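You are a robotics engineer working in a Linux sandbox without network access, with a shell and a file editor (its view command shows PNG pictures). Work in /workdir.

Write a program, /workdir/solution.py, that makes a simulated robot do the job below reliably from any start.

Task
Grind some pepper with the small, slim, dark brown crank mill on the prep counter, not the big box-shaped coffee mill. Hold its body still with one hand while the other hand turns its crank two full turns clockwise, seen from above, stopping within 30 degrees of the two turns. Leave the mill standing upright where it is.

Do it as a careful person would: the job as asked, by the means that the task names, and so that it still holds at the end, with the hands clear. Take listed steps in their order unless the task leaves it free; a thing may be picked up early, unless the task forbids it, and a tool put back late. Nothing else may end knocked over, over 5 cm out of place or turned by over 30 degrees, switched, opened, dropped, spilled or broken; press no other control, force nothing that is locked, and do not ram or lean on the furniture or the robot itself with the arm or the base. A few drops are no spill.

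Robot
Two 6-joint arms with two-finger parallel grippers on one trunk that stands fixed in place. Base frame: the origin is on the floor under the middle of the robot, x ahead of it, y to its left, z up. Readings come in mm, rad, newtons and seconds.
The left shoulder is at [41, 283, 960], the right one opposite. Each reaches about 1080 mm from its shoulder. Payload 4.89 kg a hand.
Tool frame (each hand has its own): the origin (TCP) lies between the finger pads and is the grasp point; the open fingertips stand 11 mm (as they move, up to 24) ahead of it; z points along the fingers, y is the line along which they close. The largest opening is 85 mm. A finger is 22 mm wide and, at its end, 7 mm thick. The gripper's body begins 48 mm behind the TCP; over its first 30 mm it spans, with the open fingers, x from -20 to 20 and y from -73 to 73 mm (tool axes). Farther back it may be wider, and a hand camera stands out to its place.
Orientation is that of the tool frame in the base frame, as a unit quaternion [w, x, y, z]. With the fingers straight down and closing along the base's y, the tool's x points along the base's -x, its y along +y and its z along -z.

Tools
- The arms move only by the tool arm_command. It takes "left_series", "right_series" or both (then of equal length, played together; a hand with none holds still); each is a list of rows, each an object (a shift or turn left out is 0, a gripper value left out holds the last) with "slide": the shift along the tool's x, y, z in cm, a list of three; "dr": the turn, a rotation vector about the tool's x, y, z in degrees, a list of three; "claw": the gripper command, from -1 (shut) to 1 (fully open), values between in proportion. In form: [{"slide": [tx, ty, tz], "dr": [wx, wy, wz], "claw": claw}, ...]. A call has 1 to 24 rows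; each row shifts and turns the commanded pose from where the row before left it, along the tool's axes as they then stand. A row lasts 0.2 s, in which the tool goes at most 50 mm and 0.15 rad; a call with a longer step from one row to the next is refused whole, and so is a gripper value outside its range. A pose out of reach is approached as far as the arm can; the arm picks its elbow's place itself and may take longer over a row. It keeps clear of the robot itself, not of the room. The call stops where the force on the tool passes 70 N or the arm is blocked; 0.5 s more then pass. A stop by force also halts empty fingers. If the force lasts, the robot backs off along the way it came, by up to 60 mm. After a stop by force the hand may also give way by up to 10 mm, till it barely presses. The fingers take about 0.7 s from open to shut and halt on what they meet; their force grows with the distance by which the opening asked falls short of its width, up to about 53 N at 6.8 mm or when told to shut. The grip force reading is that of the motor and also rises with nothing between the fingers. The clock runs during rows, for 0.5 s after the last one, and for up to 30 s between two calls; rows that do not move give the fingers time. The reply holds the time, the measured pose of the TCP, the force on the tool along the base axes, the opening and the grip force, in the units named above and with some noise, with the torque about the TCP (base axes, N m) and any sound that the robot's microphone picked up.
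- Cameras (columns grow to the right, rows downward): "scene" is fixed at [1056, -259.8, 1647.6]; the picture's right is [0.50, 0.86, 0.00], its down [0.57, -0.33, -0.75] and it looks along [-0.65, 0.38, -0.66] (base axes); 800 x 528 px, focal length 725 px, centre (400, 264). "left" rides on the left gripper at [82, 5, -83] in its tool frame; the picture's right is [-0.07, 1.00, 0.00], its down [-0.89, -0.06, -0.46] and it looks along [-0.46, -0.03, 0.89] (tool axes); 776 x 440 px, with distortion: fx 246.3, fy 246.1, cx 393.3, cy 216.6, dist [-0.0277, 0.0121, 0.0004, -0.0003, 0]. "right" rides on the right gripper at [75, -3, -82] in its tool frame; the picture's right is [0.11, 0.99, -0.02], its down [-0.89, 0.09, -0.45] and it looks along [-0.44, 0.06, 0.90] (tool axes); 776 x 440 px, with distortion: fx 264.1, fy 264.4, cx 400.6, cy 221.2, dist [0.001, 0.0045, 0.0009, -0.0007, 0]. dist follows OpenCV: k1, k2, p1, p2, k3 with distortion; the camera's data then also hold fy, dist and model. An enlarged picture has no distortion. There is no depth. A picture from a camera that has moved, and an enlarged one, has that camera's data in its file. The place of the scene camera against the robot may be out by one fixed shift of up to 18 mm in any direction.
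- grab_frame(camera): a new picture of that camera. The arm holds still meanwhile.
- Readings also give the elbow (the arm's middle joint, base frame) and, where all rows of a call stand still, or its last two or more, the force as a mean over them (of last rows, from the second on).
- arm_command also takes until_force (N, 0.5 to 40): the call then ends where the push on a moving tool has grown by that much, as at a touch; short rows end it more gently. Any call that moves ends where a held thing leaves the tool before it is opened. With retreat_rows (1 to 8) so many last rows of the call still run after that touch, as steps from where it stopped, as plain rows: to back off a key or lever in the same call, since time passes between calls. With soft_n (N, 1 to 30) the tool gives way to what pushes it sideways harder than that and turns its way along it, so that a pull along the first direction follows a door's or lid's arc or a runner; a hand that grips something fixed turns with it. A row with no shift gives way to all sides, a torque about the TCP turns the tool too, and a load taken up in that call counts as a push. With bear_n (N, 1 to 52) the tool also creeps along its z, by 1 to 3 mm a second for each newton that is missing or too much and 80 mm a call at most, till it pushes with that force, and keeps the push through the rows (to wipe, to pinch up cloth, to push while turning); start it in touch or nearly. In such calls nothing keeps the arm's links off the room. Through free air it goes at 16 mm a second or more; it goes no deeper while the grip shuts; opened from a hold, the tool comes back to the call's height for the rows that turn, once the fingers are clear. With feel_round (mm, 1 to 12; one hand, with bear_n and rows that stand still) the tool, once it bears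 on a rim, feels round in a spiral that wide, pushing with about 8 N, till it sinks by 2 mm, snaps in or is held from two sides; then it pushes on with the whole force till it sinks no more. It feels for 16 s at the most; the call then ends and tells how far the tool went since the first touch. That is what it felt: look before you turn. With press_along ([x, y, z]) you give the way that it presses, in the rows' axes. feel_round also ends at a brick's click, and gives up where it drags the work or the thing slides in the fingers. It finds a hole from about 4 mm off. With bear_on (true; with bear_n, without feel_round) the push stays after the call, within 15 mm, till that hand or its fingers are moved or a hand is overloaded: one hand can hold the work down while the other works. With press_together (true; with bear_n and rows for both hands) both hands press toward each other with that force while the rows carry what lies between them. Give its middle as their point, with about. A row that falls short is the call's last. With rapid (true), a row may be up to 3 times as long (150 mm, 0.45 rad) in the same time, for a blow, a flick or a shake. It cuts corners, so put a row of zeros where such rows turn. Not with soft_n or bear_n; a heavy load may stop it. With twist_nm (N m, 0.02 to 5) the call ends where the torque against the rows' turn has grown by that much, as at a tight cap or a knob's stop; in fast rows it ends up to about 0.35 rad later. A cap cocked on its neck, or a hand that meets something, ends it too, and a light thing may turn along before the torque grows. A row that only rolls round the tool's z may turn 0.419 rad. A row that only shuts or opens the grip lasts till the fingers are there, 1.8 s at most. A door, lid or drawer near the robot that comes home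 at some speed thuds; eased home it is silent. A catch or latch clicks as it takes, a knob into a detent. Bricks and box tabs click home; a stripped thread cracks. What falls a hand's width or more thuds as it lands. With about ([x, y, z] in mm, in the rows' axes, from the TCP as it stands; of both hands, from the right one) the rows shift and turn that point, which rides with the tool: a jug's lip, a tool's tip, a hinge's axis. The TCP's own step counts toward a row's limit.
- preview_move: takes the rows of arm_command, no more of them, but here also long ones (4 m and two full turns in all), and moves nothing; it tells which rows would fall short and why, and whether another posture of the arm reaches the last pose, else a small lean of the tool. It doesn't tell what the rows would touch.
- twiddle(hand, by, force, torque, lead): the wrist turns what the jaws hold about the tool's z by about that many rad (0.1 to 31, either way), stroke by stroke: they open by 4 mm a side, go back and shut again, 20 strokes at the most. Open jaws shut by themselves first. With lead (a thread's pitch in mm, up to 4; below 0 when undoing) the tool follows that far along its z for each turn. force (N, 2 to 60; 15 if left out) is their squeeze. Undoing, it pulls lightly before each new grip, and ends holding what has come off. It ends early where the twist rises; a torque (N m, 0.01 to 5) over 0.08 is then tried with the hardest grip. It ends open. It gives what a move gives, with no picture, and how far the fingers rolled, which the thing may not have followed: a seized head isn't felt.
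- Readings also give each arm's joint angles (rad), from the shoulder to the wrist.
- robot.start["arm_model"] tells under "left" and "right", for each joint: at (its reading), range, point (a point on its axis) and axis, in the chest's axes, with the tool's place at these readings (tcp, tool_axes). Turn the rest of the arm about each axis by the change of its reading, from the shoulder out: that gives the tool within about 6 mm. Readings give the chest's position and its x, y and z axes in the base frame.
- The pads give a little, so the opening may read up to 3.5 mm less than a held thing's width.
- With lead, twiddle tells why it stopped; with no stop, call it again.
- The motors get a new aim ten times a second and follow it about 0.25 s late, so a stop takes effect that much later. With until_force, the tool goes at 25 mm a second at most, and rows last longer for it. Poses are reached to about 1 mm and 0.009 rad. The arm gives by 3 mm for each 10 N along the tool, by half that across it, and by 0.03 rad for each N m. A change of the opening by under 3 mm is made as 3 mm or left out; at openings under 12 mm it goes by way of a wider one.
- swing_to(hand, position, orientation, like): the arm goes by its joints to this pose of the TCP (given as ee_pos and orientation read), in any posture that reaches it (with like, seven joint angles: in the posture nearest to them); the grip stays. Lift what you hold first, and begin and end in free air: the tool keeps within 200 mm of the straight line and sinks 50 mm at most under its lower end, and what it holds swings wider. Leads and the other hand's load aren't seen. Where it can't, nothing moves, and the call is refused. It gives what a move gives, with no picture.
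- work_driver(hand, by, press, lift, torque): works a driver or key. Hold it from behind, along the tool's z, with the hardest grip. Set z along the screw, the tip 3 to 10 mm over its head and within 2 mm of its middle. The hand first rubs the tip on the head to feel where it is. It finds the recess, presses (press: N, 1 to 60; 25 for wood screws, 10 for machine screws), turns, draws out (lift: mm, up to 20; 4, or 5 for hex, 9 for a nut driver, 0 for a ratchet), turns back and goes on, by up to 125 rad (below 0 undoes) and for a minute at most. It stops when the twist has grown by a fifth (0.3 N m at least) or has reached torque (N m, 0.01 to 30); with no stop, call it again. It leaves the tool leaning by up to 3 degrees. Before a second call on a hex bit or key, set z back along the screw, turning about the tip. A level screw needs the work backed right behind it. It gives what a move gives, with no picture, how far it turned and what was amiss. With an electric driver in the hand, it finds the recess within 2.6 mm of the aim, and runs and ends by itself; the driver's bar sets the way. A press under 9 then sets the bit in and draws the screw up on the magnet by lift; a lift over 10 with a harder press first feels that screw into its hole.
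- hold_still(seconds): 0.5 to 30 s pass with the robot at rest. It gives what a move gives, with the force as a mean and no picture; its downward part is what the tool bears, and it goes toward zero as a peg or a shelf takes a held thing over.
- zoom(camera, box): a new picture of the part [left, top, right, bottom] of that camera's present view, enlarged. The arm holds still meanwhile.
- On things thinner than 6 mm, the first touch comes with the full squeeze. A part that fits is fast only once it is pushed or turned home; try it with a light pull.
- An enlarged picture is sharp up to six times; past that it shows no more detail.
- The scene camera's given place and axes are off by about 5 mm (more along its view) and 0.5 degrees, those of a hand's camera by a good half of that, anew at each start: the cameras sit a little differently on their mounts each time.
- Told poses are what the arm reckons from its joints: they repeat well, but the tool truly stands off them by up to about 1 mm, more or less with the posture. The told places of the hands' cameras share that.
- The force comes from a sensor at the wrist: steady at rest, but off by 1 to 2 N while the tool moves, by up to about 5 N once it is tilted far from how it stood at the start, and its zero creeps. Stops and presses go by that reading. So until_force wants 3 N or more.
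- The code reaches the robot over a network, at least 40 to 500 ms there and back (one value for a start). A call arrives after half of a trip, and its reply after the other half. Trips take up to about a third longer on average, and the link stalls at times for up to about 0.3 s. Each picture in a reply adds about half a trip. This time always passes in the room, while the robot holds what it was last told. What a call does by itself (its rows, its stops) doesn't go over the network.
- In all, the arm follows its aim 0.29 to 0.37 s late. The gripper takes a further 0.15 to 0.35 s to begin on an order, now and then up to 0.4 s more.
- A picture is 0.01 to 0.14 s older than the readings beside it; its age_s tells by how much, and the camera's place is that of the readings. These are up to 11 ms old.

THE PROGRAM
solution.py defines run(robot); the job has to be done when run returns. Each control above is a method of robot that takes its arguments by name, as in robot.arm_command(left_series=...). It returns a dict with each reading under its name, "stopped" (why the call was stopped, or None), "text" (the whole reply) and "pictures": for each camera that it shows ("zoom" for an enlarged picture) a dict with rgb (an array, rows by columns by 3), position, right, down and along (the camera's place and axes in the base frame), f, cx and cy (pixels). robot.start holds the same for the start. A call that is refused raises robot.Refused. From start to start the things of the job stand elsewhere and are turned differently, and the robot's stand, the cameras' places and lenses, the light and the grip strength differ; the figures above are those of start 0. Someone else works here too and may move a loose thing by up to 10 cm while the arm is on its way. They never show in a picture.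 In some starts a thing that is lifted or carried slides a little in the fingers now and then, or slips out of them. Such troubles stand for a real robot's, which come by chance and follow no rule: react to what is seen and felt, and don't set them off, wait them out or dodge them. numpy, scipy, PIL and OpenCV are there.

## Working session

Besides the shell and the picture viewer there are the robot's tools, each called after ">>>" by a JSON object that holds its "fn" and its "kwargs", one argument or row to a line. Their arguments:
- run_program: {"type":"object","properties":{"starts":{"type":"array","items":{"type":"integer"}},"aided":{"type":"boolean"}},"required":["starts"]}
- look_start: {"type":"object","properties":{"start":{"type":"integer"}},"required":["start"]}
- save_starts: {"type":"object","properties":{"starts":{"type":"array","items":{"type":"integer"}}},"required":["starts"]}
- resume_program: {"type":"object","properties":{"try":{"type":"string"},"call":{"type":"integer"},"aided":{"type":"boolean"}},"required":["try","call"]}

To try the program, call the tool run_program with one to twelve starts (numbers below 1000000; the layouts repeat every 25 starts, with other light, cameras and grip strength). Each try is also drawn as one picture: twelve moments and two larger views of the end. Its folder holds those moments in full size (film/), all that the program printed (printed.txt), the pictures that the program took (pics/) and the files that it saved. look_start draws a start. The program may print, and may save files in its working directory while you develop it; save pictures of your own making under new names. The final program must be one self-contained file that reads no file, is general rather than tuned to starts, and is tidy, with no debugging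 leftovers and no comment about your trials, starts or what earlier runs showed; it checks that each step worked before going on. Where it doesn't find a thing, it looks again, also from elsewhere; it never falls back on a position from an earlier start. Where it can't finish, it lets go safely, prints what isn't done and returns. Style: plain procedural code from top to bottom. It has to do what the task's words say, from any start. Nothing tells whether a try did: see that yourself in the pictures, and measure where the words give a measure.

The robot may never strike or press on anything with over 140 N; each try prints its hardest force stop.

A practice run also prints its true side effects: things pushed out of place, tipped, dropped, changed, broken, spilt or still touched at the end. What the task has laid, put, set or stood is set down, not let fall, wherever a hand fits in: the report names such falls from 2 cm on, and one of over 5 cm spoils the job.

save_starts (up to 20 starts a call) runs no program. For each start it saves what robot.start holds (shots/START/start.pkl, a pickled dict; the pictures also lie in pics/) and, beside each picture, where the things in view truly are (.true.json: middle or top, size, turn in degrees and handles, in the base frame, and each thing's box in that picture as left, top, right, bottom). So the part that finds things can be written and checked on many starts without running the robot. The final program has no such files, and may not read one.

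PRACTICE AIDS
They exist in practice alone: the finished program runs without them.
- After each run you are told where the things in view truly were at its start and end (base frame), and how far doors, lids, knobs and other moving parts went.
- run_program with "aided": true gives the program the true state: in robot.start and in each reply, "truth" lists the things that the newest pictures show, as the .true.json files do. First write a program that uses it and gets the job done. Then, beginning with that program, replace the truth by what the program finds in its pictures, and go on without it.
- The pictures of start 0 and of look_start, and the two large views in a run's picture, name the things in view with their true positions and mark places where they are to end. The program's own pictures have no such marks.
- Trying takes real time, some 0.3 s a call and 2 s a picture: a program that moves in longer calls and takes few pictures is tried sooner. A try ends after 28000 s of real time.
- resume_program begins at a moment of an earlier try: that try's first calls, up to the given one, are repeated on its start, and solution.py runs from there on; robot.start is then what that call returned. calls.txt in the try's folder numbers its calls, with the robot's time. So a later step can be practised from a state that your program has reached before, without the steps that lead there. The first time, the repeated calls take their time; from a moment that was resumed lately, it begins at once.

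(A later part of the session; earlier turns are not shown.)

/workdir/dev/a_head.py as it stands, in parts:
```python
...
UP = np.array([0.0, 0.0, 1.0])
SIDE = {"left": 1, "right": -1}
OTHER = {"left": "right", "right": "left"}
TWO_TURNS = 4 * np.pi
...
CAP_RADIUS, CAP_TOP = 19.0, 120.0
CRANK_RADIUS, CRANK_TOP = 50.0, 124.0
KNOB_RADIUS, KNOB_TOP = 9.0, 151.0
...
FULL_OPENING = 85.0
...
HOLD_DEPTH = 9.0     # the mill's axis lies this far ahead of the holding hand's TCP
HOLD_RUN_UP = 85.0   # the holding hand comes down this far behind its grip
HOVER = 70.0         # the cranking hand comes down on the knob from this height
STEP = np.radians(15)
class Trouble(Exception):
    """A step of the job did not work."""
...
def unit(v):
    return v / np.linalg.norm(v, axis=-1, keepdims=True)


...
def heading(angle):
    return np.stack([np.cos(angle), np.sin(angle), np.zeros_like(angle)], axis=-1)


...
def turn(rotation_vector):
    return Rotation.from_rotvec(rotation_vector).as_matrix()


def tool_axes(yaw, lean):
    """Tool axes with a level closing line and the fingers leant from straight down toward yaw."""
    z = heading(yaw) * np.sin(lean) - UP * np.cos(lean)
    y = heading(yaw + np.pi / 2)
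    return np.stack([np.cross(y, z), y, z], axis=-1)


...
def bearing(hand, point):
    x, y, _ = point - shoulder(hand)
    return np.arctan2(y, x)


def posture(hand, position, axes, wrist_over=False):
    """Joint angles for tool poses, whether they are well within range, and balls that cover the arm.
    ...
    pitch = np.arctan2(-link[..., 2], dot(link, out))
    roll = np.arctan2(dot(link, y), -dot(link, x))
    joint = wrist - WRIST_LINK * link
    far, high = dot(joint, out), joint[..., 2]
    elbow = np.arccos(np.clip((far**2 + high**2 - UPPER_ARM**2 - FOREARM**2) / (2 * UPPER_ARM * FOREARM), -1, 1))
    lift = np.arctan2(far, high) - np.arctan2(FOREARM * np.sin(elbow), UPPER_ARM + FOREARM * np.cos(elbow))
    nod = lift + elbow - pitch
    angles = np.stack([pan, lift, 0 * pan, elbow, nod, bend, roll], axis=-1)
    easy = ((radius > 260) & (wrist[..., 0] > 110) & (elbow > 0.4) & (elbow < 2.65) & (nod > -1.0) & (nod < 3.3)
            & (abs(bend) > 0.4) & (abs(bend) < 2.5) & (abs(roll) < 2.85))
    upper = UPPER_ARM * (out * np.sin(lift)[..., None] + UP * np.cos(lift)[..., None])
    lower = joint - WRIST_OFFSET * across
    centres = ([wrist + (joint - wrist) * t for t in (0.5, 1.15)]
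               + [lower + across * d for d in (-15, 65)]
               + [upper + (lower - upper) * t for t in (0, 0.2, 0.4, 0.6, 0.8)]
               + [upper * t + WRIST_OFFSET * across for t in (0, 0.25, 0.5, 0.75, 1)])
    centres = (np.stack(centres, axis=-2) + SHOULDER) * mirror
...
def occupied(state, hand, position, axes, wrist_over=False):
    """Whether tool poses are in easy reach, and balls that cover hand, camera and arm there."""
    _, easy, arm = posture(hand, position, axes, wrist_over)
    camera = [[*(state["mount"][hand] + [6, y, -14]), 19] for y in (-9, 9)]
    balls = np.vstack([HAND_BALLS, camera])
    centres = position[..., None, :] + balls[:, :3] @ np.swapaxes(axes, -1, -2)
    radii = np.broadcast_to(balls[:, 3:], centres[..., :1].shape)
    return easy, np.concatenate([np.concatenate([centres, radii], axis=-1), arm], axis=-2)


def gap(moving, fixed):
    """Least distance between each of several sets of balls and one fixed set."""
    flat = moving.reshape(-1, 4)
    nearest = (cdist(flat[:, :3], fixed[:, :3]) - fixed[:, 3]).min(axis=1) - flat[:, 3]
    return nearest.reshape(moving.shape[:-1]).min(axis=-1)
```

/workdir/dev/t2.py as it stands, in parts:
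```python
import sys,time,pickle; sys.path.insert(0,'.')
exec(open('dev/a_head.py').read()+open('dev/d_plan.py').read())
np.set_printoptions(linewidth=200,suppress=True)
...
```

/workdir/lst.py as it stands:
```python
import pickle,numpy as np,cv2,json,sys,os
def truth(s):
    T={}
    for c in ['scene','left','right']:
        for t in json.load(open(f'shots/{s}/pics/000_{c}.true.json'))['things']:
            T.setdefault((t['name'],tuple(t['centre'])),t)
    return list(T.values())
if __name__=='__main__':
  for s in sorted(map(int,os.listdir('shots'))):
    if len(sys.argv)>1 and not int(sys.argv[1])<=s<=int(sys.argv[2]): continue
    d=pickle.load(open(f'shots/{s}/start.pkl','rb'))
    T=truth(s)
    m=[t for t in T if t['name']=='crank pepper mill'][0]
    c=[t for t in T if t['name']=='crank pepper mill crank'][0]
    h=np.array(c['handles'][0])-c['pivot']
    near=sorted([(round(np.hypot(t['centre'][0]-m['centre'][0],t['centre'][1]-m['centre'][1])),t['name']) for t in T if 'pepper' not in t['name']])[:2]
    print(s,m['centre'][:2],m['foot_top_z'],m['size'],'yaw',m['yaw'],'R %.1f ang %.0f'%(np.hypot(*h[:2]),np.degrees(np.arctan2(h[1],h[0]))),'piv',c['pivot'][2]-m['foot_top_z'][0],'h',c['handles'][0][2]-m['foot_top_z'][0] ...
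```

```bash
cd /workdir; python3 - <<'E'
s=open('dev/a_head.py').read()
s=s.replace('[[*(state["mount"][hand] + [6, y, -14]), 19] for y in (-9, 9)]','[[*(state["mount"][hand] + [4, y, -17]), 17] for y in (-8, 8)]')
s=s.replace('(radius > 260) & (wrist[..., 0] > 110)','(radius > 245) & (wrist[..., 0] > 70)')
open('dev/a_head.py','w').write(s)
E
cat > dev/d_plan.py <<'E'

# ---------------------------------------------------------------- planning

def knob_pose(mill, angle, yaw, lean):
    """The tool pose that grips the knob at a crank angle, with the fingertips just above the crank's arm."""
    axes = tool_axes(yaw, lean)
    height = CRANK_TOP * mill["size"] + 5 + 12.5 * np.cos(lean) + 11 * abs(np.sin(lean))
    grip = mill["foot"] + CRANK_RADIUS * mill["size"] * heading(angle) + height * UP
    return grip - 12 * axes[..., 2], axes


def hover_offset(axes):
    """From the grip on the knob to a place clear above it."""
    return HOVER * unit(UP - axes[..., 2])


def list_holds(state, mill, clutter, hand):
    """Level side grips on the mill's body that this hand can reach, each with a cost."""
    holds = []
    for swerve, height in itertools.product(np.radians(np.arange(-100, 101, 10)), (88 * mill["size"], 75, 64)):
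        yaw = bearing(hand, mill["foot"]) + swerve
        axes = tool_axes(yaw + np.pi, -np.pi / 2)
        position = mill["foot"] + height * UP - HOLD_DEPTH * heading(yaw)
        run_up = position - np.linspace(0, HOLD_RUN_UP, 5)[:, None] * heading(yaw)
        easy, balls = occupied(state, hand, np.vstack([run_up, run_up[-1] + HOLD_LIFT * UP]), axes, wrist_over=True)
        blocked, crowding = room_left(clutter, balls)
        if easy.all() and not blocked.any():
            holds.append({"hand": hand, "position": position, "axes": axes, "balls": balls[0],
                          "cost": crowding.max() + 4 * swerve**2 + 0.3 * (88 * mill["size"] - height)})
    return holds


def cheapest_strokes(penalty, steps):
    """Split a number of crank steps into strokes, given a penalty for each pair of crank step and yaw step.

    Gives the cost and, for each stroke, the crank step and the yaw step at which it begins.
    """
    count = len(penalty)
    back = np.arange(count - 2)[:, None]
    source = (np.arange(count) + back) % count
    cost, choices = penalty[0], []
    for i in range(steps):
        way_back = np.maximum.accumulate(penalty[i % count][source], axis=0)
        options = cost[source] + np.where(back > 0, 1.5 + way_back, 0)
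        choices.append(options.argmin(axis=0))
        cost = np.roll(options.min(axis=0), 1) + penalty[(i + 1) % count]
    strokes, j = [], int(cost.argmin())
    for i in reversed(range(steps)):
        j -= 1
        turned_back = int(choices[i][j % count])
        if turned_back or i == 0:
            strokes.insert(0, (i, j))
        j += turned_back
    return cost.min(), strokes


def plan_cranking(state, mill, clutter, hand, holds, remaining):
    """The cheapest pairing of a hold by the other hand with crank strokes by this one.

    The knob is fixed to the crank, so the hand turns with it through a stroke, lets go and turns back.
    Each stroke is given as the hand's yaw at its beginning and the angle that it turns.
    """
    clockwise = -STEP * np.arange(round(2 * np.pi / STEP))
    angle, yaw = np.meshgrid(mill["angle"] + clockwise, mill["angle"] + clockwise, indexing="ij")
    best = {"cost": np.inf}
    for lean in np.radians([0, 15, -15, 30, -30, 45, -45, 60, -60]):
        position, axes = knob_pose(mill, angle, yaw, lean)
        easy, balls = occupied(state, hand, position, axes)
        easy &= posture(hand, position + hover_offset(axes), axes)[1] & ~room_left(clutter, balls)[0]
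        for hold in sorted(holds, key=lambda hold: hold["cost"]):
            base_cost = hold["cost"] + 20 * abs(lean)
            if base_cost >= best["cost"] or not easy.any(axis=1).all():
                break
            clear = np.full(easy.shape, -np.inf)
            clear[easy] = gap(balls[easy], hold["balls"])
            driven_by_friction = np.sin(angle - yaw)**2
            penalty = np.where(clear < 5, np.inf, 0.02 * np.maximum(20 - clear, 0)**2 + 0.2 * driven_by_friction)
            cost, strokes = cheapest_strokes(penalty, int(np.ceil(remaining / STEP - 1e-6)))
            if base_cost + cost < best["cost"]:
                spans = np.diff([STEP * i for i, _ in strokes] + [remaining])
                best = {"cost": base_cost + cost, "hold": hold, "hand": hand, "lean": lean,
                        "strokes": [(mill["angle"] - STEP * j, span) for (_, j), span in zip(strokes, spans)]}
    return best

E
sed -i 's/^HOVER = 70.0 /HOLD_LIFT = 190.0    # from this height\nHOVER = 70.0 /' dev/a_head.py
cat > dev/b_move.py <<'E'

# ---------------------------------------------------------------- moving

def tool_pose(state, hand):
    w, x, y, z = state["reading"][hand + "_orientation"]
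    return np.array(state["reading"][hand + "_ee_pos"], float), Rotation.from_quat([x, y, z, w]).as_matrix()


def send(state, hand, rows, **options):
    """Play rows with one hand; gives the reason if the robot stopped on the way."""
    for first in range(0, len(rows), 24):
        state["reading"] = state["robot"].arm_command(**{hand + "_series": rows[first:first + 24]}, **options)
        if state["reading"]["stopped"]:
            break
    return state["reading"]["stopped"]


def rows_through(poses):
    return [{"slide": (axes.T @ (goal - position) / 10).tolist(),
             "dr": Rotation.from_matrix(axes.T @ goal_axes).as_rotvec(degrees=True).tolist()}
            for (position, axes), (goal, goal_axes) in itertools.pairwise(poses)]


def slide(state, hand, goal, goal_axes, pace=25.0):
    """Go straight to a pose, by at most pace mm a row."""
    position, axes = tool_pose(state, hand)
    twist = Rotation.from_matrix(axes.T @ goal_axes).as_rotvec()
    count = int(max(np.linalg.norm(goal - position) / pace, np.linalg.norm(twist) / 0.13)) + 1
    poses = [(position + t * (goal - position), axes @ turn(t * twist)) for t in np.linspace(0, 1, count + 1)]
    stopped = send(state, hand, rows_through(poses))
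    if stopped:
        raise Trouble(stopped)


def orbit(state, hand, centre, angle, pace=0.13):
    """Turn the hand about the upright line through centre; gives the reason if it was stopped."""
    position, axes = tool_pose(state, hand)
    spins = turn(np.linspace(0, angle, int(abs(angle) / pace) + 2)[:, None] * UP)
    return send(state, hand, rows_through([(centre + spin @ (position - centre), spin @ axes) for spin in spins]))


def swing(state, hand, position, axes, wrist_over=False):
    """Go through free air by the joints."""
    x, y, z, w = Rotation.from_matrix(axes).as_quat().tolist()
    state["reading"] = state["robot"].swing_to(hand=hand, position=position.tolist(), orientation=[w, x, y, z],
                                               like=posture(hand, position, axes, wrist_over)[0].tolist())
    if state["reading"]["stopped"]:
        raise Trouble(state["reading"]["stopped"])


def set_opening(state, hand, opening):
    """Drive the fingers toward an opening; gives the opening that they reached."""
    send(state, hand, [{"claw": float(2 * opening / FULL_OPENING - 1)}, {}])
    return state["reading"][hand + "_grip_width"]


def park(state, hand, lean=np.radians(30)):
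    """Put a hand high on its own side, looking over the counter."""
    swing(state, hand, np.array([410.0, 290.0 * SIDE[hand], 1320.0]), tool_axes(-0.5 * SIDE[hand], lean))


def view_pose(state, hand, mill, distance, slant, roll):
    """The steepest pose in reach, and clear of the other arm, from which the hand's camera sees the mill."""
    other = OTHER[hand]
    folded = state["reading"][other + "_joint angles"][5] < 0
    other_balls = occupied(state, other, *tool_pose(state, other), wrist_over=folded)[1]
    cap = mill["foot"] + CAP_TOP * mill["size"] * UP
    for lean, swerve in itertools.product(np.radians(np.arange(0, 61, 10)), (0, -0.5 * SIDE[hand])):
        sight = tool_axes(bearing(hand, cap) + swerve, lean) @ turn([slant, 0, 0]) @ turn([0, 0, roll])
        axes = sight @ turn([0, np.radians(15), 0])
        position = cap - distance * sight[:, 2] - axes @ state["mount"][hand]
        easy, balls = occupied(state, hand, position, axes)
        if easy and gap(balls, other_balls) > 25 and (balls[:, 2] - balls[:, 3]).min() > cap[2] + 70:
            return position, axes
    return None

E
cat > dev/e4.py <<'E'
import pickle
def room_left(c,b): return np.zeros(b.shape[:-2],bool),np.zeros(b.shape[:-2])
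def run(robot):
    state={'robot':robot,'reading':robot.start,'mount':{}}
    for h in SIDE:
        p,a=tool_pose(state,h); state['mount'][h]=a.T@(robot.start['pictures'][h]['position']-p)
    log=[]; mill={}
    def upd(r):
        for t in r['truth']:
            if t['name']=='crank pepper mill': mill.update(foot=np.array([*t['centre'][:2],t['foot_top_z'][0]]),size=t['size'][2]/110)
            if t['name']=='crank pepper mill crank':
                v=np.array(t['handles'][0])-t['pivot']; mill['angle']=np.arctan2(v[1],v[0]); mill['now']=t['now']
    def shot(tag,h):
        r=robot.grab_frame(camera=h); old=mill['foot']; upd(r)
        if np.linalg.norm(old-mill['foot'])>3: print('MOVED',tag,old,mill['foot'],state['reading']['clock'])
        log.append((tag,h,r['pictures'][h],dict(mill),r['truth'],tool_pose(state,h)))
    def show(tag):
        r=state['reading']; print(tag,r['clock'],r['stopped'],*[(h[0],r[h+'_ee_pos'],r[h+'_contact_force'],r[h+'_ft_torque'][2],r[h+'_grip_width']) for h in SIDE])
    def look(tag,h,D):
        for sl,ro in [(0,0),(.45,0),(0,1.4),(-.45,0),(0,-1.4)]:
            v=view_pose(state,h,mill,D,sl,ro)
            if v is None: print('noview',tag,sl,ro); continue
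            try: swing(state,h,*v)
            except robot.Refused as e: print('refused',tag,sl,ro,e); continue
            shot(tag,h)
    upd(robot.start)
    for c in ['scene','left','right']: log.append(('start',c,robot.start['pictures'][c],dict(mill),robot.start['truth'],None if c=='scene' else tool_pose(state,c)))
    try:
        for h in sorted(SIDE,key=lambda h:-SIDE[h]*tool_pose(state,h)[0][1])[::-1]: park(state,h)
        for h in SIDE: shot('survey',h)
        near='left' if mill['foot'][1]>0 else 'right'
        look('look',near,300)
        park(state,near)
        for k in range(3):
            plan=min([plan_cranking(state,mill,None,h,list_holds(state,mill,None,OTHER[h]),TWO_TURNS) for h in SIDE],key=lambda p:p['cost'])
            hold=plan['hold']; H=hold['hand']; C=plan['hand']; d=hold['axes'][:,2]; f0=mill['foot']
            print('plan',C,round(plan['cost']),np.degrees(plan['lean']),np.degrees(np.arctan2(d[1],d[0])).round(),hold['position'][2]-f0[2],np.degrees(plan['strokes']).round().tolist())
            pre=hold['position']-HOLD_RUN_UP*d
            swing(state,H,pre+HOLD_LIFT*UP,hold['axes'],True); shot('high',H)
            if np.linalg.norm(f0-mill['foot'])>3: continue
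            slide(state,H,pre,hold['axes']); shot('pre',H)
            if np.linalg.norm(f0-mill['foot'])<3: break
            slide(state,H,pre+HOLD_LIFT*UP,hold['axes'])
        slide(state,H,hold['position'],hold['axes'],15); shot('at',H); show('at')
        set_opening(state,H,0); show('held'); shot('held',H)
        look('look2',C,240)
        op=2*KNOB_RADIUS*mill['size']+16
        set_opening(state,C,op)
        p,a=knob_pose(mill,mill['angle'],plan['strokes'][0][0],plan['lean'])
        swing(state,C,p+hover_offset(a),a); shot('hover',C)
        slide(state,C,p,a,12); show('down')
        ang=mill['angle']; last=None; m=dict(mill)
        for yaw,span in plan['strokes']:
            if last is not None:
                orbit(state,C,m['foot']+CRANK_RADIUS*m['size']*heading(ang),yaw-last)
                print('  err',(tool_pose(state,C)[0]-knob_pose(m,ang,yaw,plan['lean'])[0]).round(1)); show('back')
            set_opening(state,C,0); show('grip')
            st=orbit(state,C,m['foot'],-span); show('stroke')
            ang-=span; last=yaw-span
            set_opening(state,C,op)
            if st: break
        p,a=tool_pose(state,C); slide(state,C,p+hover_offset(a),a); shot('end',C)
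        park(state,C)
        set_opening(state,H,85); slide(state,H,pre,hold['axes']); shot('after',H); slide(state,H,pre+HOLD_LIFT*UP,hold['axes'])
    except (Trouble,robot.Refused) as e: print('FAIL',e)
    pickle.dump(log,open('log.pkl','wb'))
    print('.'*1500)
E
cat dev/a_head.py dev/b_move.py dev/d_plan.py dev/e4.py > solution.py
cat > dev/t_plan.py <<'E'
import sys,time,pickle; sys.path.insert(0,'.')
exec(open('dev/a_head.py').read()+open('dev/d_plan.py').read())
from lst import truth
def room_left(c,b): return np.zeros(b.shape[:-2],bool),np.zeros(b.shape[:-2])
for s in [0,1,2,3,5,6,9,11,13,22,23]:
    T=truth(s)
    m=[t for t in T if t['name']=='crank pepper mill'][0]
    mill={'foot':np.array([*m['centre'][:2],m['foot_top_z'][0]]),'size':m['size'][2]/110,'angle':np.radians(m['yaw'])}
    st={'mount':{h:np.array([82,0,-83.]) for h in SIDE}}
    t0=time.time(); o=''
    for h in SIDE:
        H=list_holds(st,mill,None,OTHER[h]); b=plan_cranking(st,mill,None,h,H,TWO_TURNS)
        o+=f" | {h[0]} "+(f"c{b['cost']:.0f} lean{np.degrees(b['lean']):.0f} n{len(b['strokes'])} hold{np.degrees(np.arctan2(b['hold']['axes'][1,2],b['hold']['axes'][0,2])):.0f} h{b['hold']['position'][2]-mill['foot'][2]:.0f}" if 'hold' in b else 'none')
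    print(s,mill['foot'],o,'%.1fs'%(time.time()-t0))
E
python3 dev/t_plan.py
```

```text
0 [769.  96. 964.]  | l c26 lean15 n7 hold26 h64 | r c38 lean45 n11 hold-55 h94 0.9s
1 [872. -81. 933.]  | l c48 lean60 n13 hold53 h91 | r c39 lean45 n12 hold-62 h91 0.6s
2 [394. 115. 863.]  | l c6 lean0 n3 hold58 h84 | r none 0.2s
3 [359. 154. 876.]  | l c7 lean0 n4 hold72 h86 | r none 0.2s
5 [916. -12. 966.]  | l c59 lean60 n16 hold55 h94 | r c53 lean60 n17 hold-57 h94 0.3s
6 [838.  88. 947.]  | l c36 lean45 n10 hold63 h94 | r c47 lean60 n14 hold-53 h94 0.5s
9 [697. -26. 940.]  | l c18 lean15 n6 hold62 h93 | r c15 lean15 n6 hold-45 h93 0.5s
11 [582.  37. 936.]  | l c8 lean0 n4 hold21 h93 | r c9 lean0 n5 hold-36 h93 0.3s
13 [ 466. -145.  832.]  | l c8 lean0 n4 hold4 h82 | r c6 lean0 n3 hold-54 h82 0.2s
22 [689. -66. 945.]  | l c26 lean15 n7 hold9 h64 | r c12 lean15 n5 hold-38 h94 0.6s
23 [742. -24. 936.]  | l c27 lean30 n9 hold60 h92 | r c21 lean15 n9 hold-63 h92 0.7s
```

>>> {"fn": "run_program", "kwargs": {
  "starts": [11,1,3],
  "aided": true
}}

```text
start 11: the program ran to its end; ended at 88 s after 42 calls; force stops 0; side effects: none; picture: runs/006_start11/film.png
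truly, at the start (base frame, mm): crank pepper mill middle [582.0, 37.0, 994.0], turned -164.0 degrees; crank pepper mill crank middle [562.0, 31.0, 1066.0], turned to -0.0 degrees (shut 0.0, open 360.0); crank pepper mill drawer middle [581.0, 43.0, 949.0], slid to 0.0 (shut 0.0, open 42.0); rice jar lid middle [706.0, 199.0, 1046.0], turned -103.0 degrees; kitchen timer minute button middle [673.0, -246.0, 958.0], slid to -0.0 (shut 0.0, open 3.0)
truly, at the end (base frame, mm): crank pepper mill middle [582.0, 37.0, 994.0], turned -165.0 degrees; crank pepper mill crank middle [562.0, 31.0, 1066.0], turned to 718.9 degrees (shut 0.0, open 360.0); crank pepper mill drawer middle [580.0, 43.0, 949.0], slid to 0.0 (shut 0.0, open 42.0); rice jar lid middle [706.0, 199.0, 1046.0], turned -103.0 degrees; lentil jar lid middle [777.0, 112.0, 1046.0], turned -58.0 degrees; banana piece middle [749.0, -1.0, 949.0], turned -88.0 degrees; rice jar middle [706.0, 199.0, 994.0], turned -103.0 degrees; banana piece middle [751.0, -49.0, 949.0], turned -68.0 degrees; lentil jar middle [777.0, 112.0, 994.0], turned -58.0 degrees; berry tray middle [774.0, -24.0, 948.0], turned -88.0 degrees; kitchen timer minute button middle [673.0, -246.0, 958.0], slid to -0.0 (shut 0.0, open 3.0); mango piece middle [797.0, 0.0, 951.0], turned -48.0 degrees; spice jar cap middle [709.0, 310.0, 1042.0], turned -88.0 degrees; mango piece middle [799.0, -47.0, 951.0], turned -28.0 degrees; kitchen timer second button middle [691.0, -268.0, 958.0], slid to -0.0 (shut 0.0, open 3.0); kitchen timer middle [704.0, -257.0, 945.0], turned -49.0 degrees
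truly, parts that move: crank pepper mill crank turns from 0 (shut) to 360 (open) degrees: -0 at the start, -0 to 718.9 on the way, 718.9 at the end; crank pepper mill drawer slides from 0 (shut) to 42 (open) mm: 0 at the start, 0 to 0 on the way, 0 at the end; kitchen timer minute button slides from 0 (shut) to 3 (open) mm: -0 at the start, -0 to -0 on the way, -0 at the end; kitchen timer second button slides from 0 (shut) to 3 (open) mm: -0 at the start, -0 to -0 on the way, -0 at the end; kitchen timer start button slides from 0 (shut) to 3 (open) mm: -0 at the start, -0 to -0 on the way, -0 at the end; probe thermometer button slides from 0 (shut) to 3 (open) mm: -0 at the start, -0 to -0 on the way, -0 at the end
7, 2.8], 0.27, 58.0)
stroke 45.9 None ('l', [530.6, 21.8, 1096.2], [0.5, -3.0, 0.5], -0.04, 18.7) ('r', [573.5, 33.9, 1028.9], [8.5, 3.7, 2.4], 0.09, 58.0)
  err [-0.2 -0.9  1. ]
back 49.5 None ('l', [531.0, 21.9, 1097.3], [-0.1, -0.3, 0.4], -0.01, 35.3) ('r', [573.3, 33.6, 1028.8], [8.3, 1.2, 2.6], 0.14, 58.0)
grip 51.2 None ('l', [531.0, 22.0, 1097.4], [0.8, -0.1, 0.4], 0.06, 18.7) ('r', [573.2, 33.6, 1028.8], [7.6, 1.2, 2.2], 0.1, 58.0)
stroke 53.3 None ('l', [536.1, 61.9, 1097.3], [-1.9, 1.6, 3.4], 0.08, 18.7) ('r', [573.5, 33.3, 1028.9], [8.9, -0.6, 2.3], 0.09, 58.0)
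  err [-0.8 -0.2 -0.1]
back 64.9 None ('l', [535.2, 62.7, 1096.2], [0.7, 0.1, 0.7], 0.02, 35.3) ('r', [573.3, 33.7, 1028.9], [8.0, 1.5, 2.1], 0.15, 58.0)
grip 66.6 None ('l', [535.2, 62.6, 1096.3], [-0.2, 0.0, 0.3], 0.04, 18.7) ('r', [573.2, 33.7, 1028.9], [8.7, 1.9, 2.2], 0.14, 58.0)
stroke 76.6 None ('l', [530.4, 21.9, 1096.3], [0.7, 0.4, 3.3], 0.11, 18.7) ('r', [573.4, 33.4, 1028.9], [7.8, -0.2, 2.1], 0.05, 58.0)
............................................................................................................................................................................................................................................................................................................................................................................................................................................................................................................................................................................................................................................................................................................................................................................................................................................................................................................................................................................................................................................................................................................................................................................................................................................................................................................................................................................................................................................................................................................................................................

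start 1: the program ran to its end; ended at 150 s after 71 calls; force stops 0; side effects: none; picture: runs/006_start1/film.png
truly, at the start (base frame, mm): crank pepper mill middle [872.0, -81.0, 990.0], turned 83.0 degrees; crank pepper mill crank middle [874.0, -61.0, 1061.0], turned to 0.0 degrees (shut 0.0, open 360.0)
truly, at the end (base frame, mm): crank pepper mill middle [872.0, -82.0, 990.0], turned 83.0 degrees; crank pepper mill crank middle [876.0, -61.0, 1061.0], turned to 723.9 degrees (shut 0.0, open 360.0); crank pepper mill drawer middle [878.0, -82.0, 946.0], slid to 0.0 (shut 0.0, open 41.0); spice jar cap middle [1061.0, 70.0, 1028.0], turned -105.0 degrees; rice jar lid middle [1087.0, -22.0, 1041.0], turned -118.0 degrees; lentil jar lid middle [1077.0, -136.0, 1041.0], turned -63.0 degrees; spice jar middle [1061.0, 70.0, 983.0], turned -105.0 degrees; rice jar middle [1087.0, -22.0, 990.0], turned -118.0 degrees; lentil jar middle [1077.0, -136.0, 990.0], turned -63.0 degrees; bowl middle [1067.0, 185.0, 960.0], turned -136.0 degrees; spice jar cap middle [1188.0, 32.0, 1028.0], turned -44.0 degrees; spice jar middle [1188.0, 32.0, 983.0], turned -44.0 degrees; banana piece middle [1053.0, -256.0, 946.0], turned -128.0 degrees; banana piece middle [1023.0, -295.0, 946.0], turned -108.0 degrees
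truly, parts that move: crank pepper mill crank turns from 0 (shut) to 360 (open) degrees: 0 at the start, 0 to 723.9 on the way, 723.9 at the end; crank pepper mill drawer slides from 0 (shut) to 41 (open) mm: 0 at the start, 0 to 0 on the way, 0 at the end
l', [870.7, -73.4, 1024.6], [11.1, -0.2, -0.1], -0.36, 57.6) ('r', [838.1, -46.4, 1095.5], [-11.2, 1.8, 2.8], -0.21, 18.0)
  err [5.  0.5 1. ]
back 125.2 None ('l', [868.1, -73.4, 1024.1], [2.4, 1.6, -1.8], -0.36, 57.6) ('r', [843.9, -48.3, 1092.6], [-3.1, -1.8, 0.1], -0.23, 34.4)
grip 127.3 None ('l', [868.8, -73.8, 1024.3], [5.3, -0.2, -0.9], -0.33, 57.6) ('r', [842.4, -46.8, 1093.5], [-6.3, 1.3, 1.1], -0.13, 18.4)
stroke 128.8 None ('l', [869.0, -74.0, 1024.5], [6.2, -0.7, 0.0], -0.4, 57.6) ('r', [852.9, -40.5, 1093.8], [-8.0, 0.3, 0.0], -0.28, 18.4)
  err [5.1 0.1 1.4]
back 132.9 None ('l', [868.0, -73.5, 1024.0], [1.4, 2.0, -1.5], -0.36, 57.6) ('r', [855.6, -41.7, 1093.0], [-2.8, -1.6, -0.5], -0.2, 34.8)
grip 134.9 None ('l', [868.2, -73.6, 1024.1], [3.5, 0.7, -1.0], -0.47, 57.6) ('r', [855.3, -41.2, 1092.9], [-4.5, -1.8, -0.5], -0.17, 18.4)
stroke 136.8 None ('l', [868.0, -73.6, 1024.2], [1.9, 1.4, -1.1], -0.39, 57.6) ('r', [877.4, -38.6, 1093.7], [-3.3, 0.4, 2.6], -0.09, 18.4)
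............................................................................................................................................................................................................................................................................................................................................................................................................................................................................................................................................................................................................................................................................................................................................................................................................................................................................................................................................................................................................................................................................................................................................................................................................................................................................................................................................................................................................................................................................................................................................................

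start 3: the program ran to its end; ended at 106 s after 44 calls; force stops 0; side effects: none; picture: runs/006_start3/film.png
truly, at the start (base frame, mm): crank pepper mill middle [359.0, 154.0, 929.0], turned 64.0 degrees; crank pepper mill crank middle [368.0, 172.0, 996.0], turned to -0.0 degrees (shut 0.0, open 360.0); crank pepper mill drawer middle [364.0, 152.0, 888.0], slid to 0.0 (shut 0.0, open 39.0); lentil jar lid middle [633.0, 133.0, 978.0], turned -91.0 degrees; spice jar cap middle [583.0, 326.0, 971.0], turned -40.0 degrees; lentil jar middle [633.0, 133.0, 929.0], turned -91.0 degrees; rice jar lid middle [658.0, 238.0, 978.0], turned -96.0 degrees; spice jar middle [583.0, 326.0, 926.0], turned -40.0 degrees; banana piece middle [637.0, 36.0, 888.0], turned -85.0 degrees; bowl middle [638.0, 425.0, 901.0], turned -91.0 degrees; banana piece middle [641.0, -11.0, 888.0], turned -65.0 degrees; kitchen timer minute button middle [541.0, -175.0, 896.0], slid to -0.0 (shut 0.0, open 3.0); drinking glass middle [643.0, 721.0, 924.0], turned -91.0 degrees; berry tray middle [660.0, 14.0, 888.0], turned -85.0 degrees; kitchen timer second button middle [536.0, -201.0, 896.0], slid to -0.0 (shut 0.0, open 3.0); mango piece middle [680.0, 39.0, 890.0], turned -45.0 degrees
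truly, at the end (base frame, mm): crank pepper mill middle [359.0, 154.0, 929.0], turned 64.0 degrees; crank pepper mill crank middle [368.0, 172.0, 996.0], turned to 719.7 degrees (shut 0.0, open 360.0); crank pepper mill drawer middle [364.0, 152.0, 888.0], slid to 0.0 (shut 0.0, open 39.0); lentil jar lid middle [633.0, 133.0, 978.0], turned -91.0 degrees; spice jar cap middle [583.0, 326.0, 971.0], turned -40.0 degrees; lentil jar middle [633.0, 133.0, 929.0], turned -91.0 degrees; banana piece middle [637.0, 36.0, 888.0], turned -85.0 degrees; rice jar lid middle [658.0, 238.0, 978.0], turned -96.0 degrees; kitchen timer minute button middle [541.0, -175.0, 896.0], slid to -0.0 (shut 0.0, open 3.0); banana piece middle [641.0, -11.0, 888.0], turned -65.0 degrees; kitchen timer second button middle [536.0, -201.0, 896.0], slid to -0.0 (shut 0.0, open 3.0); spice jar middle [583.0, 326.0, 926.0], turned -40.0 degrees; berry tray middle [660.0, 14.0, 888.0], turned -85.0 degrees; rice jar middle [658.0, 238.0, 929.0], turned -96.0 degrees; kitchen timer middle [551.0, -203.0, 884.0], turned -100.0 degrees
truly, parts that move: crank pepper mill crank turns from 0 (shut) to 360 (open) degrees: -0 at the start, -0.3 to 719.7 on the way, 719.7 at the end; crank pepper mill drawer slides from 0 (shut) to 39 (open) mm: 0 at the start, 0 to 0 on the way, 0 at the end; kitchen timer minute button slides from 0 (shut) to 3 (open) mm: -0 at the start, -0 to -0 on the way, -0 at the end; kitchen timer second button slides from 0 (shut) to 3 (open) mm: -0 at the start, -0 to -0 on the way, -0 at the end; kitchen timer start button slides from 0 (shut) to 3 (open) mm: -0 at the start, -0 to -0 on the way, -0 at the end
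4.2 None ('l', [322.8, 187.6, 1027.3], [-1.3, -0.9, 0.2], 0.02, 17.2) ('r', [355.6, 147.0, 961.1], [-1.1, -2.4, -0.9], -0.06, 54.1)
  err [-0.  -0.4  1. ]
back 63.2 None ('l', [322.6, 185.9, 1027.1], [0.9, -0.5, -0.1], 0.0, 34.0) ('r', [355.5, 146.9, 961.1], [-1.3, -2.3, -0.4], 0.05, 54.1)
grip 65.2 None ('l', [322.5, 185.9, 1027.1], [0.7, -0.8, -0.1], 0.03, 17.2) ('r', [355.5, 146.9, 961.1], [-1.6, -2.9, -0.4], -0.02, 54.1)
stroke 75.9 None ('l', [311.0, 150.2, 1027.2], [-2.0, -2.3, -0.5], -0.02, 17.2) ('r', [356.0, 147.3, 961.1], [1.2, -1.0, 0.3], -0.03, 54.1)
  err [-0.6  0.9  1.4]
back 84.7 None ('l', [309.9, 152.0, 1027.5], [-0.2, 0.2, -0.3], 0.0, 34.0) ('r', [355.5, 146.9, 961.0], [-1.2, -2.5, 0.1], 0.04, 54.1)
grip 87.2 None ('l', [309.9, 151.9, 1027.6], [-0.5, -0.6, 0.0], 0.0, 17.2) ('r', [355.6, 147.0, 961.0], [-1.0, -1.8, 0.2], 0.0, 54.1)
stroke 91.7 None ('l', [380.8, 198.1, 1027.7], [0.3, -0.1, -0.1], 0.11, 17.2) ('r', [355.3, 146.7, 961.2], [-3.1, -2.9, 0.2], -0.1, 54.1)
.........................................................................................................................................................................................................................................................................................................................................................................................................................................................................................................................................................................................................................................................................................................................................................................................................................................................................................................................................................................................................................................................................................................................................................................................................................................................................................................................................................................................................................................................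...................................................................................................
```

```bash
cd /workdir; for s in 11 1 3; do grep -E "plan|noview|refused|MOVED|FAIL" runs/006_start$s/printed.txt | cut -c1-330; grep err runs/006_start$s/printed.txt | tr -d '\n'; echo; done; grep -E "^(at|held|down)" runs/006_start*/printed.txt | cut -c14-190; grep -E "^stroke" runs/006_start1/printed.txt | head -7; grep -E "^(stroke|down|grip)" runs/006_start3/printed.txt | head -3
```

```text
noview look 0 0
noview look 0.45 0
noview look 0 1.4
noview look -0.45 0
noview look 0 -1.4
plan left 7 0.0 21.0 92.79999999999995 [[31.0, 75.0], [106.0, 285.0], [-134.0, 45.0], [136.0, 315.0]]
noview look2 0 0
noview look2 0.45 0
noview look2 0 1.4
noview look2 -0.45 0
noview look2 0 -1.4
  err [-1.1  0.  -0.5]  err [-0.2 -0.9  1. ]  err [-0.8 -0.2 -0.1]
noview look 0 0
noview look 0.45 0
noview look 0 1.4
noview look -0.45 0
noview look 0 -1.4
plan right 39 45.0 -62.0 91.20000000000005 [[83.0, 105.0], [38.0, 75.0], [83.0, 90.0], [98.0, 45.0], [83.0, 15.0], [83.0, 15.0], [83.0, 90.0], [68.0, 105.0], [83.0, 90.0], [98.0, 45.0], [83.0, 15.0], [83.0, 30.0]]
noview look2 0 0
noview look2 0.45 0
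noview look2 0 1.4
noview look2 -0.45 0
noview look2 0 -1.4
  err [-0.9 -2.4  0.5]  err [ 1.4 -2.   0.9]  err [5.1 2.2 0.6]  err [4.9 0.3 1.6]  err [5.3 0.3 1.2]  err [5.3 0.6 1.6]  err [ 5.9 -1.7  0.8]  err [4.2 0.9 1.3]  err [4.7 2.2 1.7]  err [5.  0.5 1. ]  err [5.1 0.1 1.4]
noview look 0 0
noview look 0.45 0
noview look 0 1.4
noview look -0.45 0
noview look 0 -1.4
plan left 5 0.0 62.0 85.60000000000002 [[64.0, 240.0], [4.0, 45.0], [139.0, 315.0], [4.0, 120.0]]
noview look2 0 0
noview look2 0.45 0
noview look2 0 1.4
noview look2 -0.45 0
noview look2 0 -1.4
  err [-0.7  0.7  1.1]  err [-0.  -0.4  1. ]  err [-0.6  0.9  1.4]
t1/printed.txt:at 14.8 None ('l', [867.4, -73.7, 1024.5], [2.6, 1.5, -1.9], -0.39, 85.2) ('r', [410.3, -290.4, 1320.0], [-1.4, -0.5, 0.0], -0.02, 85.2)
t1/printed.txt:held 17.3 None ('l', [867.5, -73.5, 1024.8], [2.4, 1.9, -2.2], -0.42, 57.6) ('r', [410.3, -290.2, 1320.1], [-1.0, -0.4, -0.1], -0.01, 85.2)
t1/printed.txt:down 25.0 None ('l', [867.7, -73.3, 1024.8], [2.7, 1.0, -2.1], -0.33, 57.6) ('r', [877.3, -39.2, 1091.7], [-2.8, -2.4, 0.3], -0.17, 34.8)
t11/printed.txt:at 14.7 None ('l', [410.0, 290.0, 1320.5], [-1.0, 1.1, -0.6], 0.01, 85.3) ('r', [573.9, 33.4, 1029.1], [7.7, 1.8, 1.8], 0.11, 85.3)
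t11/printed.txt:held 17.3 None ('l', [410.1, 290.0, 1320.4], [-1.0, 1.1, -0.5], 0.01, 85.3) ('r', [573.7, 33.4, 1029.2], [7.2, 1.4, 2.4], 0.15, 58.0)
t11/printed.txt:down 23.9 None ('l', [531.6, 23.2, 1096.1], [0.2, 0.2, 0.8], 0.01, 35.3) ('r', [573.7, 33.3, 1029.1], [7.0, 1.2, 2.3], 0.15, 58.0)
t3/printed.txt:at 17.0 None ('l', [410.2, 289.8, 1320.2], [0.8, 0.6, 0.3], -0.06, 85.2) ('r', [355.4, 147.1, 961.0], [-1.5, -2.8, -1.0], 0.05, 85.2)
t3/printed.txt:held 20.3 None ('l', [410.2, 289.7, 1320.2], [0.9, 0.4, 0.0], -0.05, 85.2) ('r', [355.2, 146.9, 961.2], [-1.4, -2.4, -1.1], 0.07, 54.1)
t3/printed.txt:down 29.5 None ('l', [380.5, 197.6, 1026.8], [0.0, -0.3, -0.4], 0.0, 33.2) ('r', [355.2, 146.9, 961.2], [-1.3, -2.4, -0.1], 0.11, 54.1)
stroke 30.9 None ('l', [867.8, -73.0, 1024.7], [1.1, 2.6, -2.0], -0.4, 57.6) ('r', [910.7, -97.7, 1092.1], [0.4, -1.0, -0.5], 0.04, 18.4)
stroke 40.7 None ('l', [867.4, -73.2, 1024.7], [-0.4, 1.4, -2.0], -0.46, 57.6) ('r', [856.5, -127.2, 1092.4], [2.7, 0.4, -0.2], -0.16, 18.4)
stroke 52.6 None ('l', [868.3, -71.2, 1024.6], [3.3, 6.3, -2.1], -0.45, 57.6) ('r', [810.2, -76.5, 1093.4], [-2.0, -5.6, 0.1], -0.29, 18.4)
stroke 63.5 None ('l', [870.3, -73.2, 1025.1], [11.0, -0.7, -0.4], -0.38, 57.6) ('r', [838.7, -46.6, 1095.0], [-12.1, 1.4, 1.9], -0.23, 18.0)
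stroke 71.5 None ('l', [868.9, -74.1, 1024.8], [6.6, -1.0, 1.0], -0.39, 57.6) ('r', [852.9, -40.3, 1093.6], [-7.1, 1.6, 1.5], -0.19, 18.4)
stroke 79.1 None ('l', [868.3, -73.8, 1024.4], [4.4, 0.0, -0.2], -0.42, 57.6) ('r', [866.9, -38.4, 1093.3], [-5.4, -0.4, 0.4], -0.17, 18.4)
stroke 87.8 None ('l', [867.5, -73.2, 1024.3], [0.3, 1.7, -1.2], -0.46, 57.6) ('r', [915.5, -79.0, 1094.2], [0.5, 1.1, 2.8], -0.04, 18.4)
down 29.5 None ('l', [380.5, 197.6, 1026.8], [0.0, -0.3, -0.4], 0.0, 33.2) ('r', [355.2, 146.9, 961.2], [-1.3, -2.4, -0.1], 0.11, 54.1)
grip 31.6 None ('l', [380.5, 197.7, 1026.6], [0.1, -0.4, -0.4], -0.02, 17.2) ('r', [355.1, 146.9, 961.2], [-1.5, -2.8, -0.5], 0.07, 54.1)
stroke 40.5 None ('l', [310.1, 150.3, 1026.6], [1.0, -1.1, 0.1], 0.02, 17.2) ('r', [355.1, 147.1, 961.1], [-2.0, -2.7, -0.2], 0.08, 54.1)
```

View /workdir/runs/006_start1/film.png

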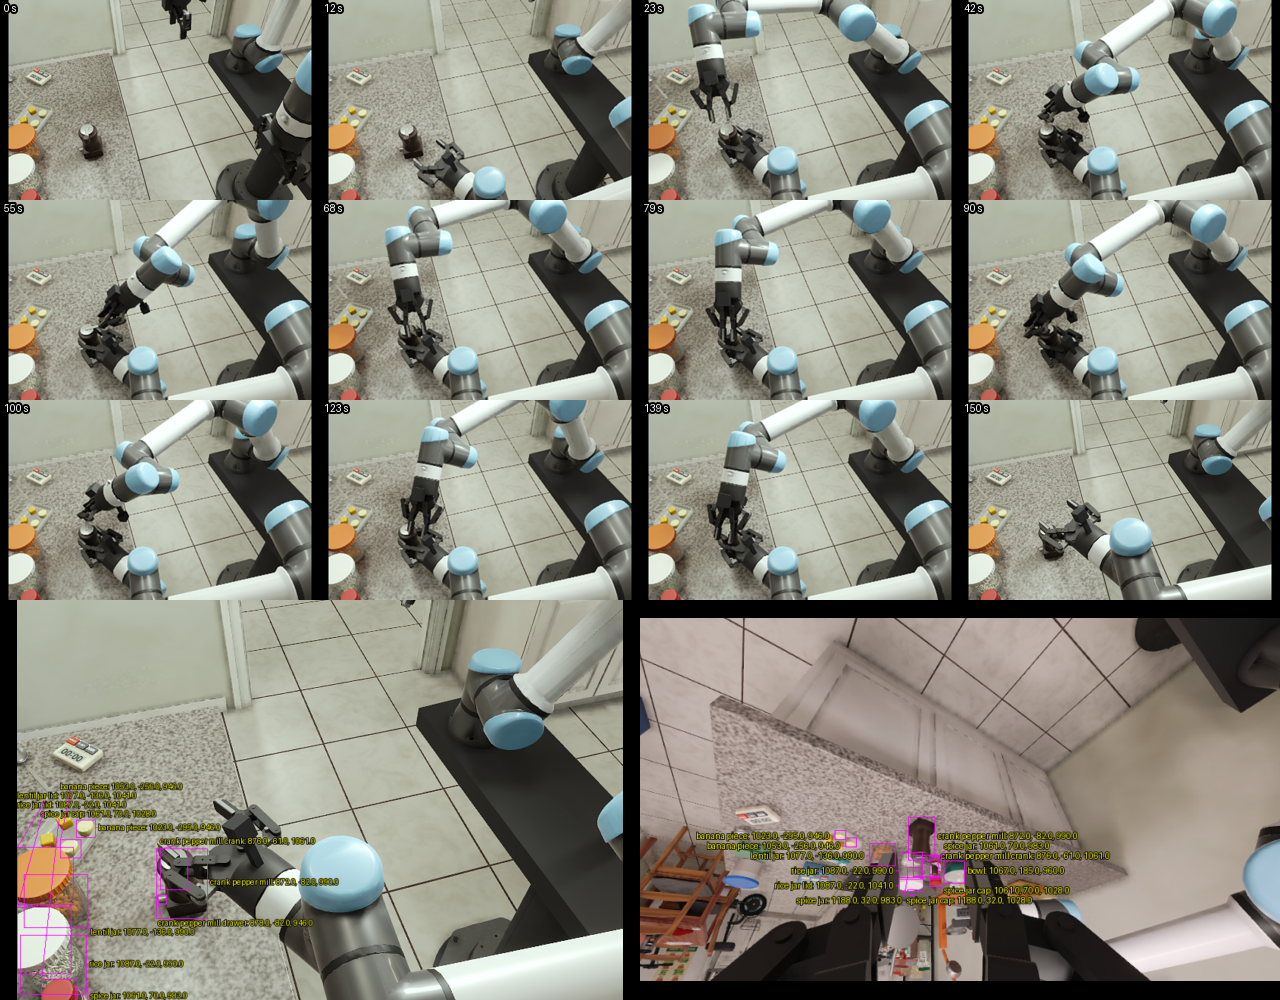

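```bash
cd /workdir; python3 - <<'E'
s=open('dev/b_move.py').read()
a=s.index('def send('); b=s.index('def swing(')
s=s[:a]+'''def take_reading(state, reply):
    """Keep a reply's readings. After a stop the hands are commanded from where they stand."""
    state["reading"] = reply
    if reply["stopped"]:
        state["aim"] = {hand: tool_pose(state, hand) for hand in SIDE}
        raise Trouble(reply["stopped"])


def follow(state, hand, poses):
    """Move a hand from its commanded pose through the given poses, one row each."""
    rows = [{"slide": (axes.T @ (goal - position) / 10).tolist(),
             "dr": Rotation.from_matrix(axes.T @ goal_axes).as_rotvec(degrees=True).tolist()}
            for (position, axes), (goal, goal_axes) in itertools.pairwise([state["aim"][hand], *poses])]
    for first in range(0, len(rows), 24):
        take_reading(state, state["robot"].arm_command(**{hand + "_series": rows[first:first + 24]}))
        state["aim"][hand] = poses[first:first + 24][-1]


def slide(state, hand, shift, pace=25.0):
    """Shift a hand along a straight line, by at most pace mm a row."""
    position, axes = state["aim"][hand]
    shares = np.linspace(0, 1, int(np.linalg.norm(shift) / pace) + 2)[1:]
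    follow(state, hand, [(position + share * shift, axes) for share in shares])


def orbit(state, hand, centre, angle):
    """Turn a hand about the upright line through centre."""
    position, axes = state["aim"][hand]
    spins = turn(np.linspace(0, angle, int(abs(angle) / 0.13) + 2)[1:, None] * UP)
    follow(state, hand, [(centre + spin @ (position - centre), spin @ axes) for spin in spins])


'''+s[b:]
a=s.index('    state["reading"] = state["robot"].swing_to'); b=s.index('def set_opening')
s=s[:a]+'''    take_reading(state, state["robot"].swing_to(hand=hand, position=position.tolist(), orientation=[w, x, y, z],
                                                like=posture(hand, position, axes, wrist_over)[0].tolist()))
    state["aim"][hand] = position, axes


'''+s[b:]
s=s.replace('''    send(state, hand, [{"claw": float(2 * opening / FULL_OPENING - 1)}, {}])
''','''    rows = [{"claw": float(2 * opening / FULL_OPENING - 1)}, {}]
    take_reading(state, state["robot"].arm_command(**{hand + "_series": rows}))
''')
s=s.replace('''        if easy and gap(balls, other_balls) > 25 and (balls[:, 2] - balls[:, 3]).min() > cap[2] + 70:''','''        if easy and gap(balls, other_balls) > 25 and position[2] > cap[2] + 90:''')
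open('dev/b_move.py','w').write(s)
s=open('dev/e4.py').read()
s=s.replace("'mount':{}}","'mount':{},'aim':{}}").replace("p,a=tool_pose(state,h); state['mount']","p,a=state['aim'][h]=tool_pose(state,h); state['mount']")
s=s.replace("    log=[]; mill={}","    log=[]; mill={}; F=open('dbg.txt','w')\n    def print(*a): F.write(' '.join(map(str,a))+'\\n'); F.flush()")
s=s.replace("slide(state,H,pre,hold['axes']); shot('pre',H)","slide(state,H,-HOLD_LIFT*UP); shot('pre',H)")
s=s.replace("slide(state,H,pre+HOLD_LIFT*UP,hold['axes'])","slide(state,H,HOLD_LIFT*UP)")
s=s.replace("slide(state,H,hold['position'],hold['axes'],15)","slide(state,H,HOLD_RUN_UP*d,15); print('  err',(tool_pose(state,H)[0]-hold['position']).round(1))")
s=s.replace("slide(state,C,p,a,12)","slide(state,C,-hover_offset(a),12)").replace("slide(state,C,p+hover_offset(a),a)","slide(state,C,hover_offset(a))")
s=s.replace("slide(state,H,pre,hold['axes']); shot('after'","slide(state,H,-HOLD_RUN_UP*d); shot('after'")
s=s.replace("    print('.'*1500)\n","").replace("; shot('held',H)","")
open('dev/e4.py','w').write(s)
E
cat dev/a_head.py dev/b_move.py dev/d_plan.py dev/e4.py > solution.py
```

```text
(no output)
```

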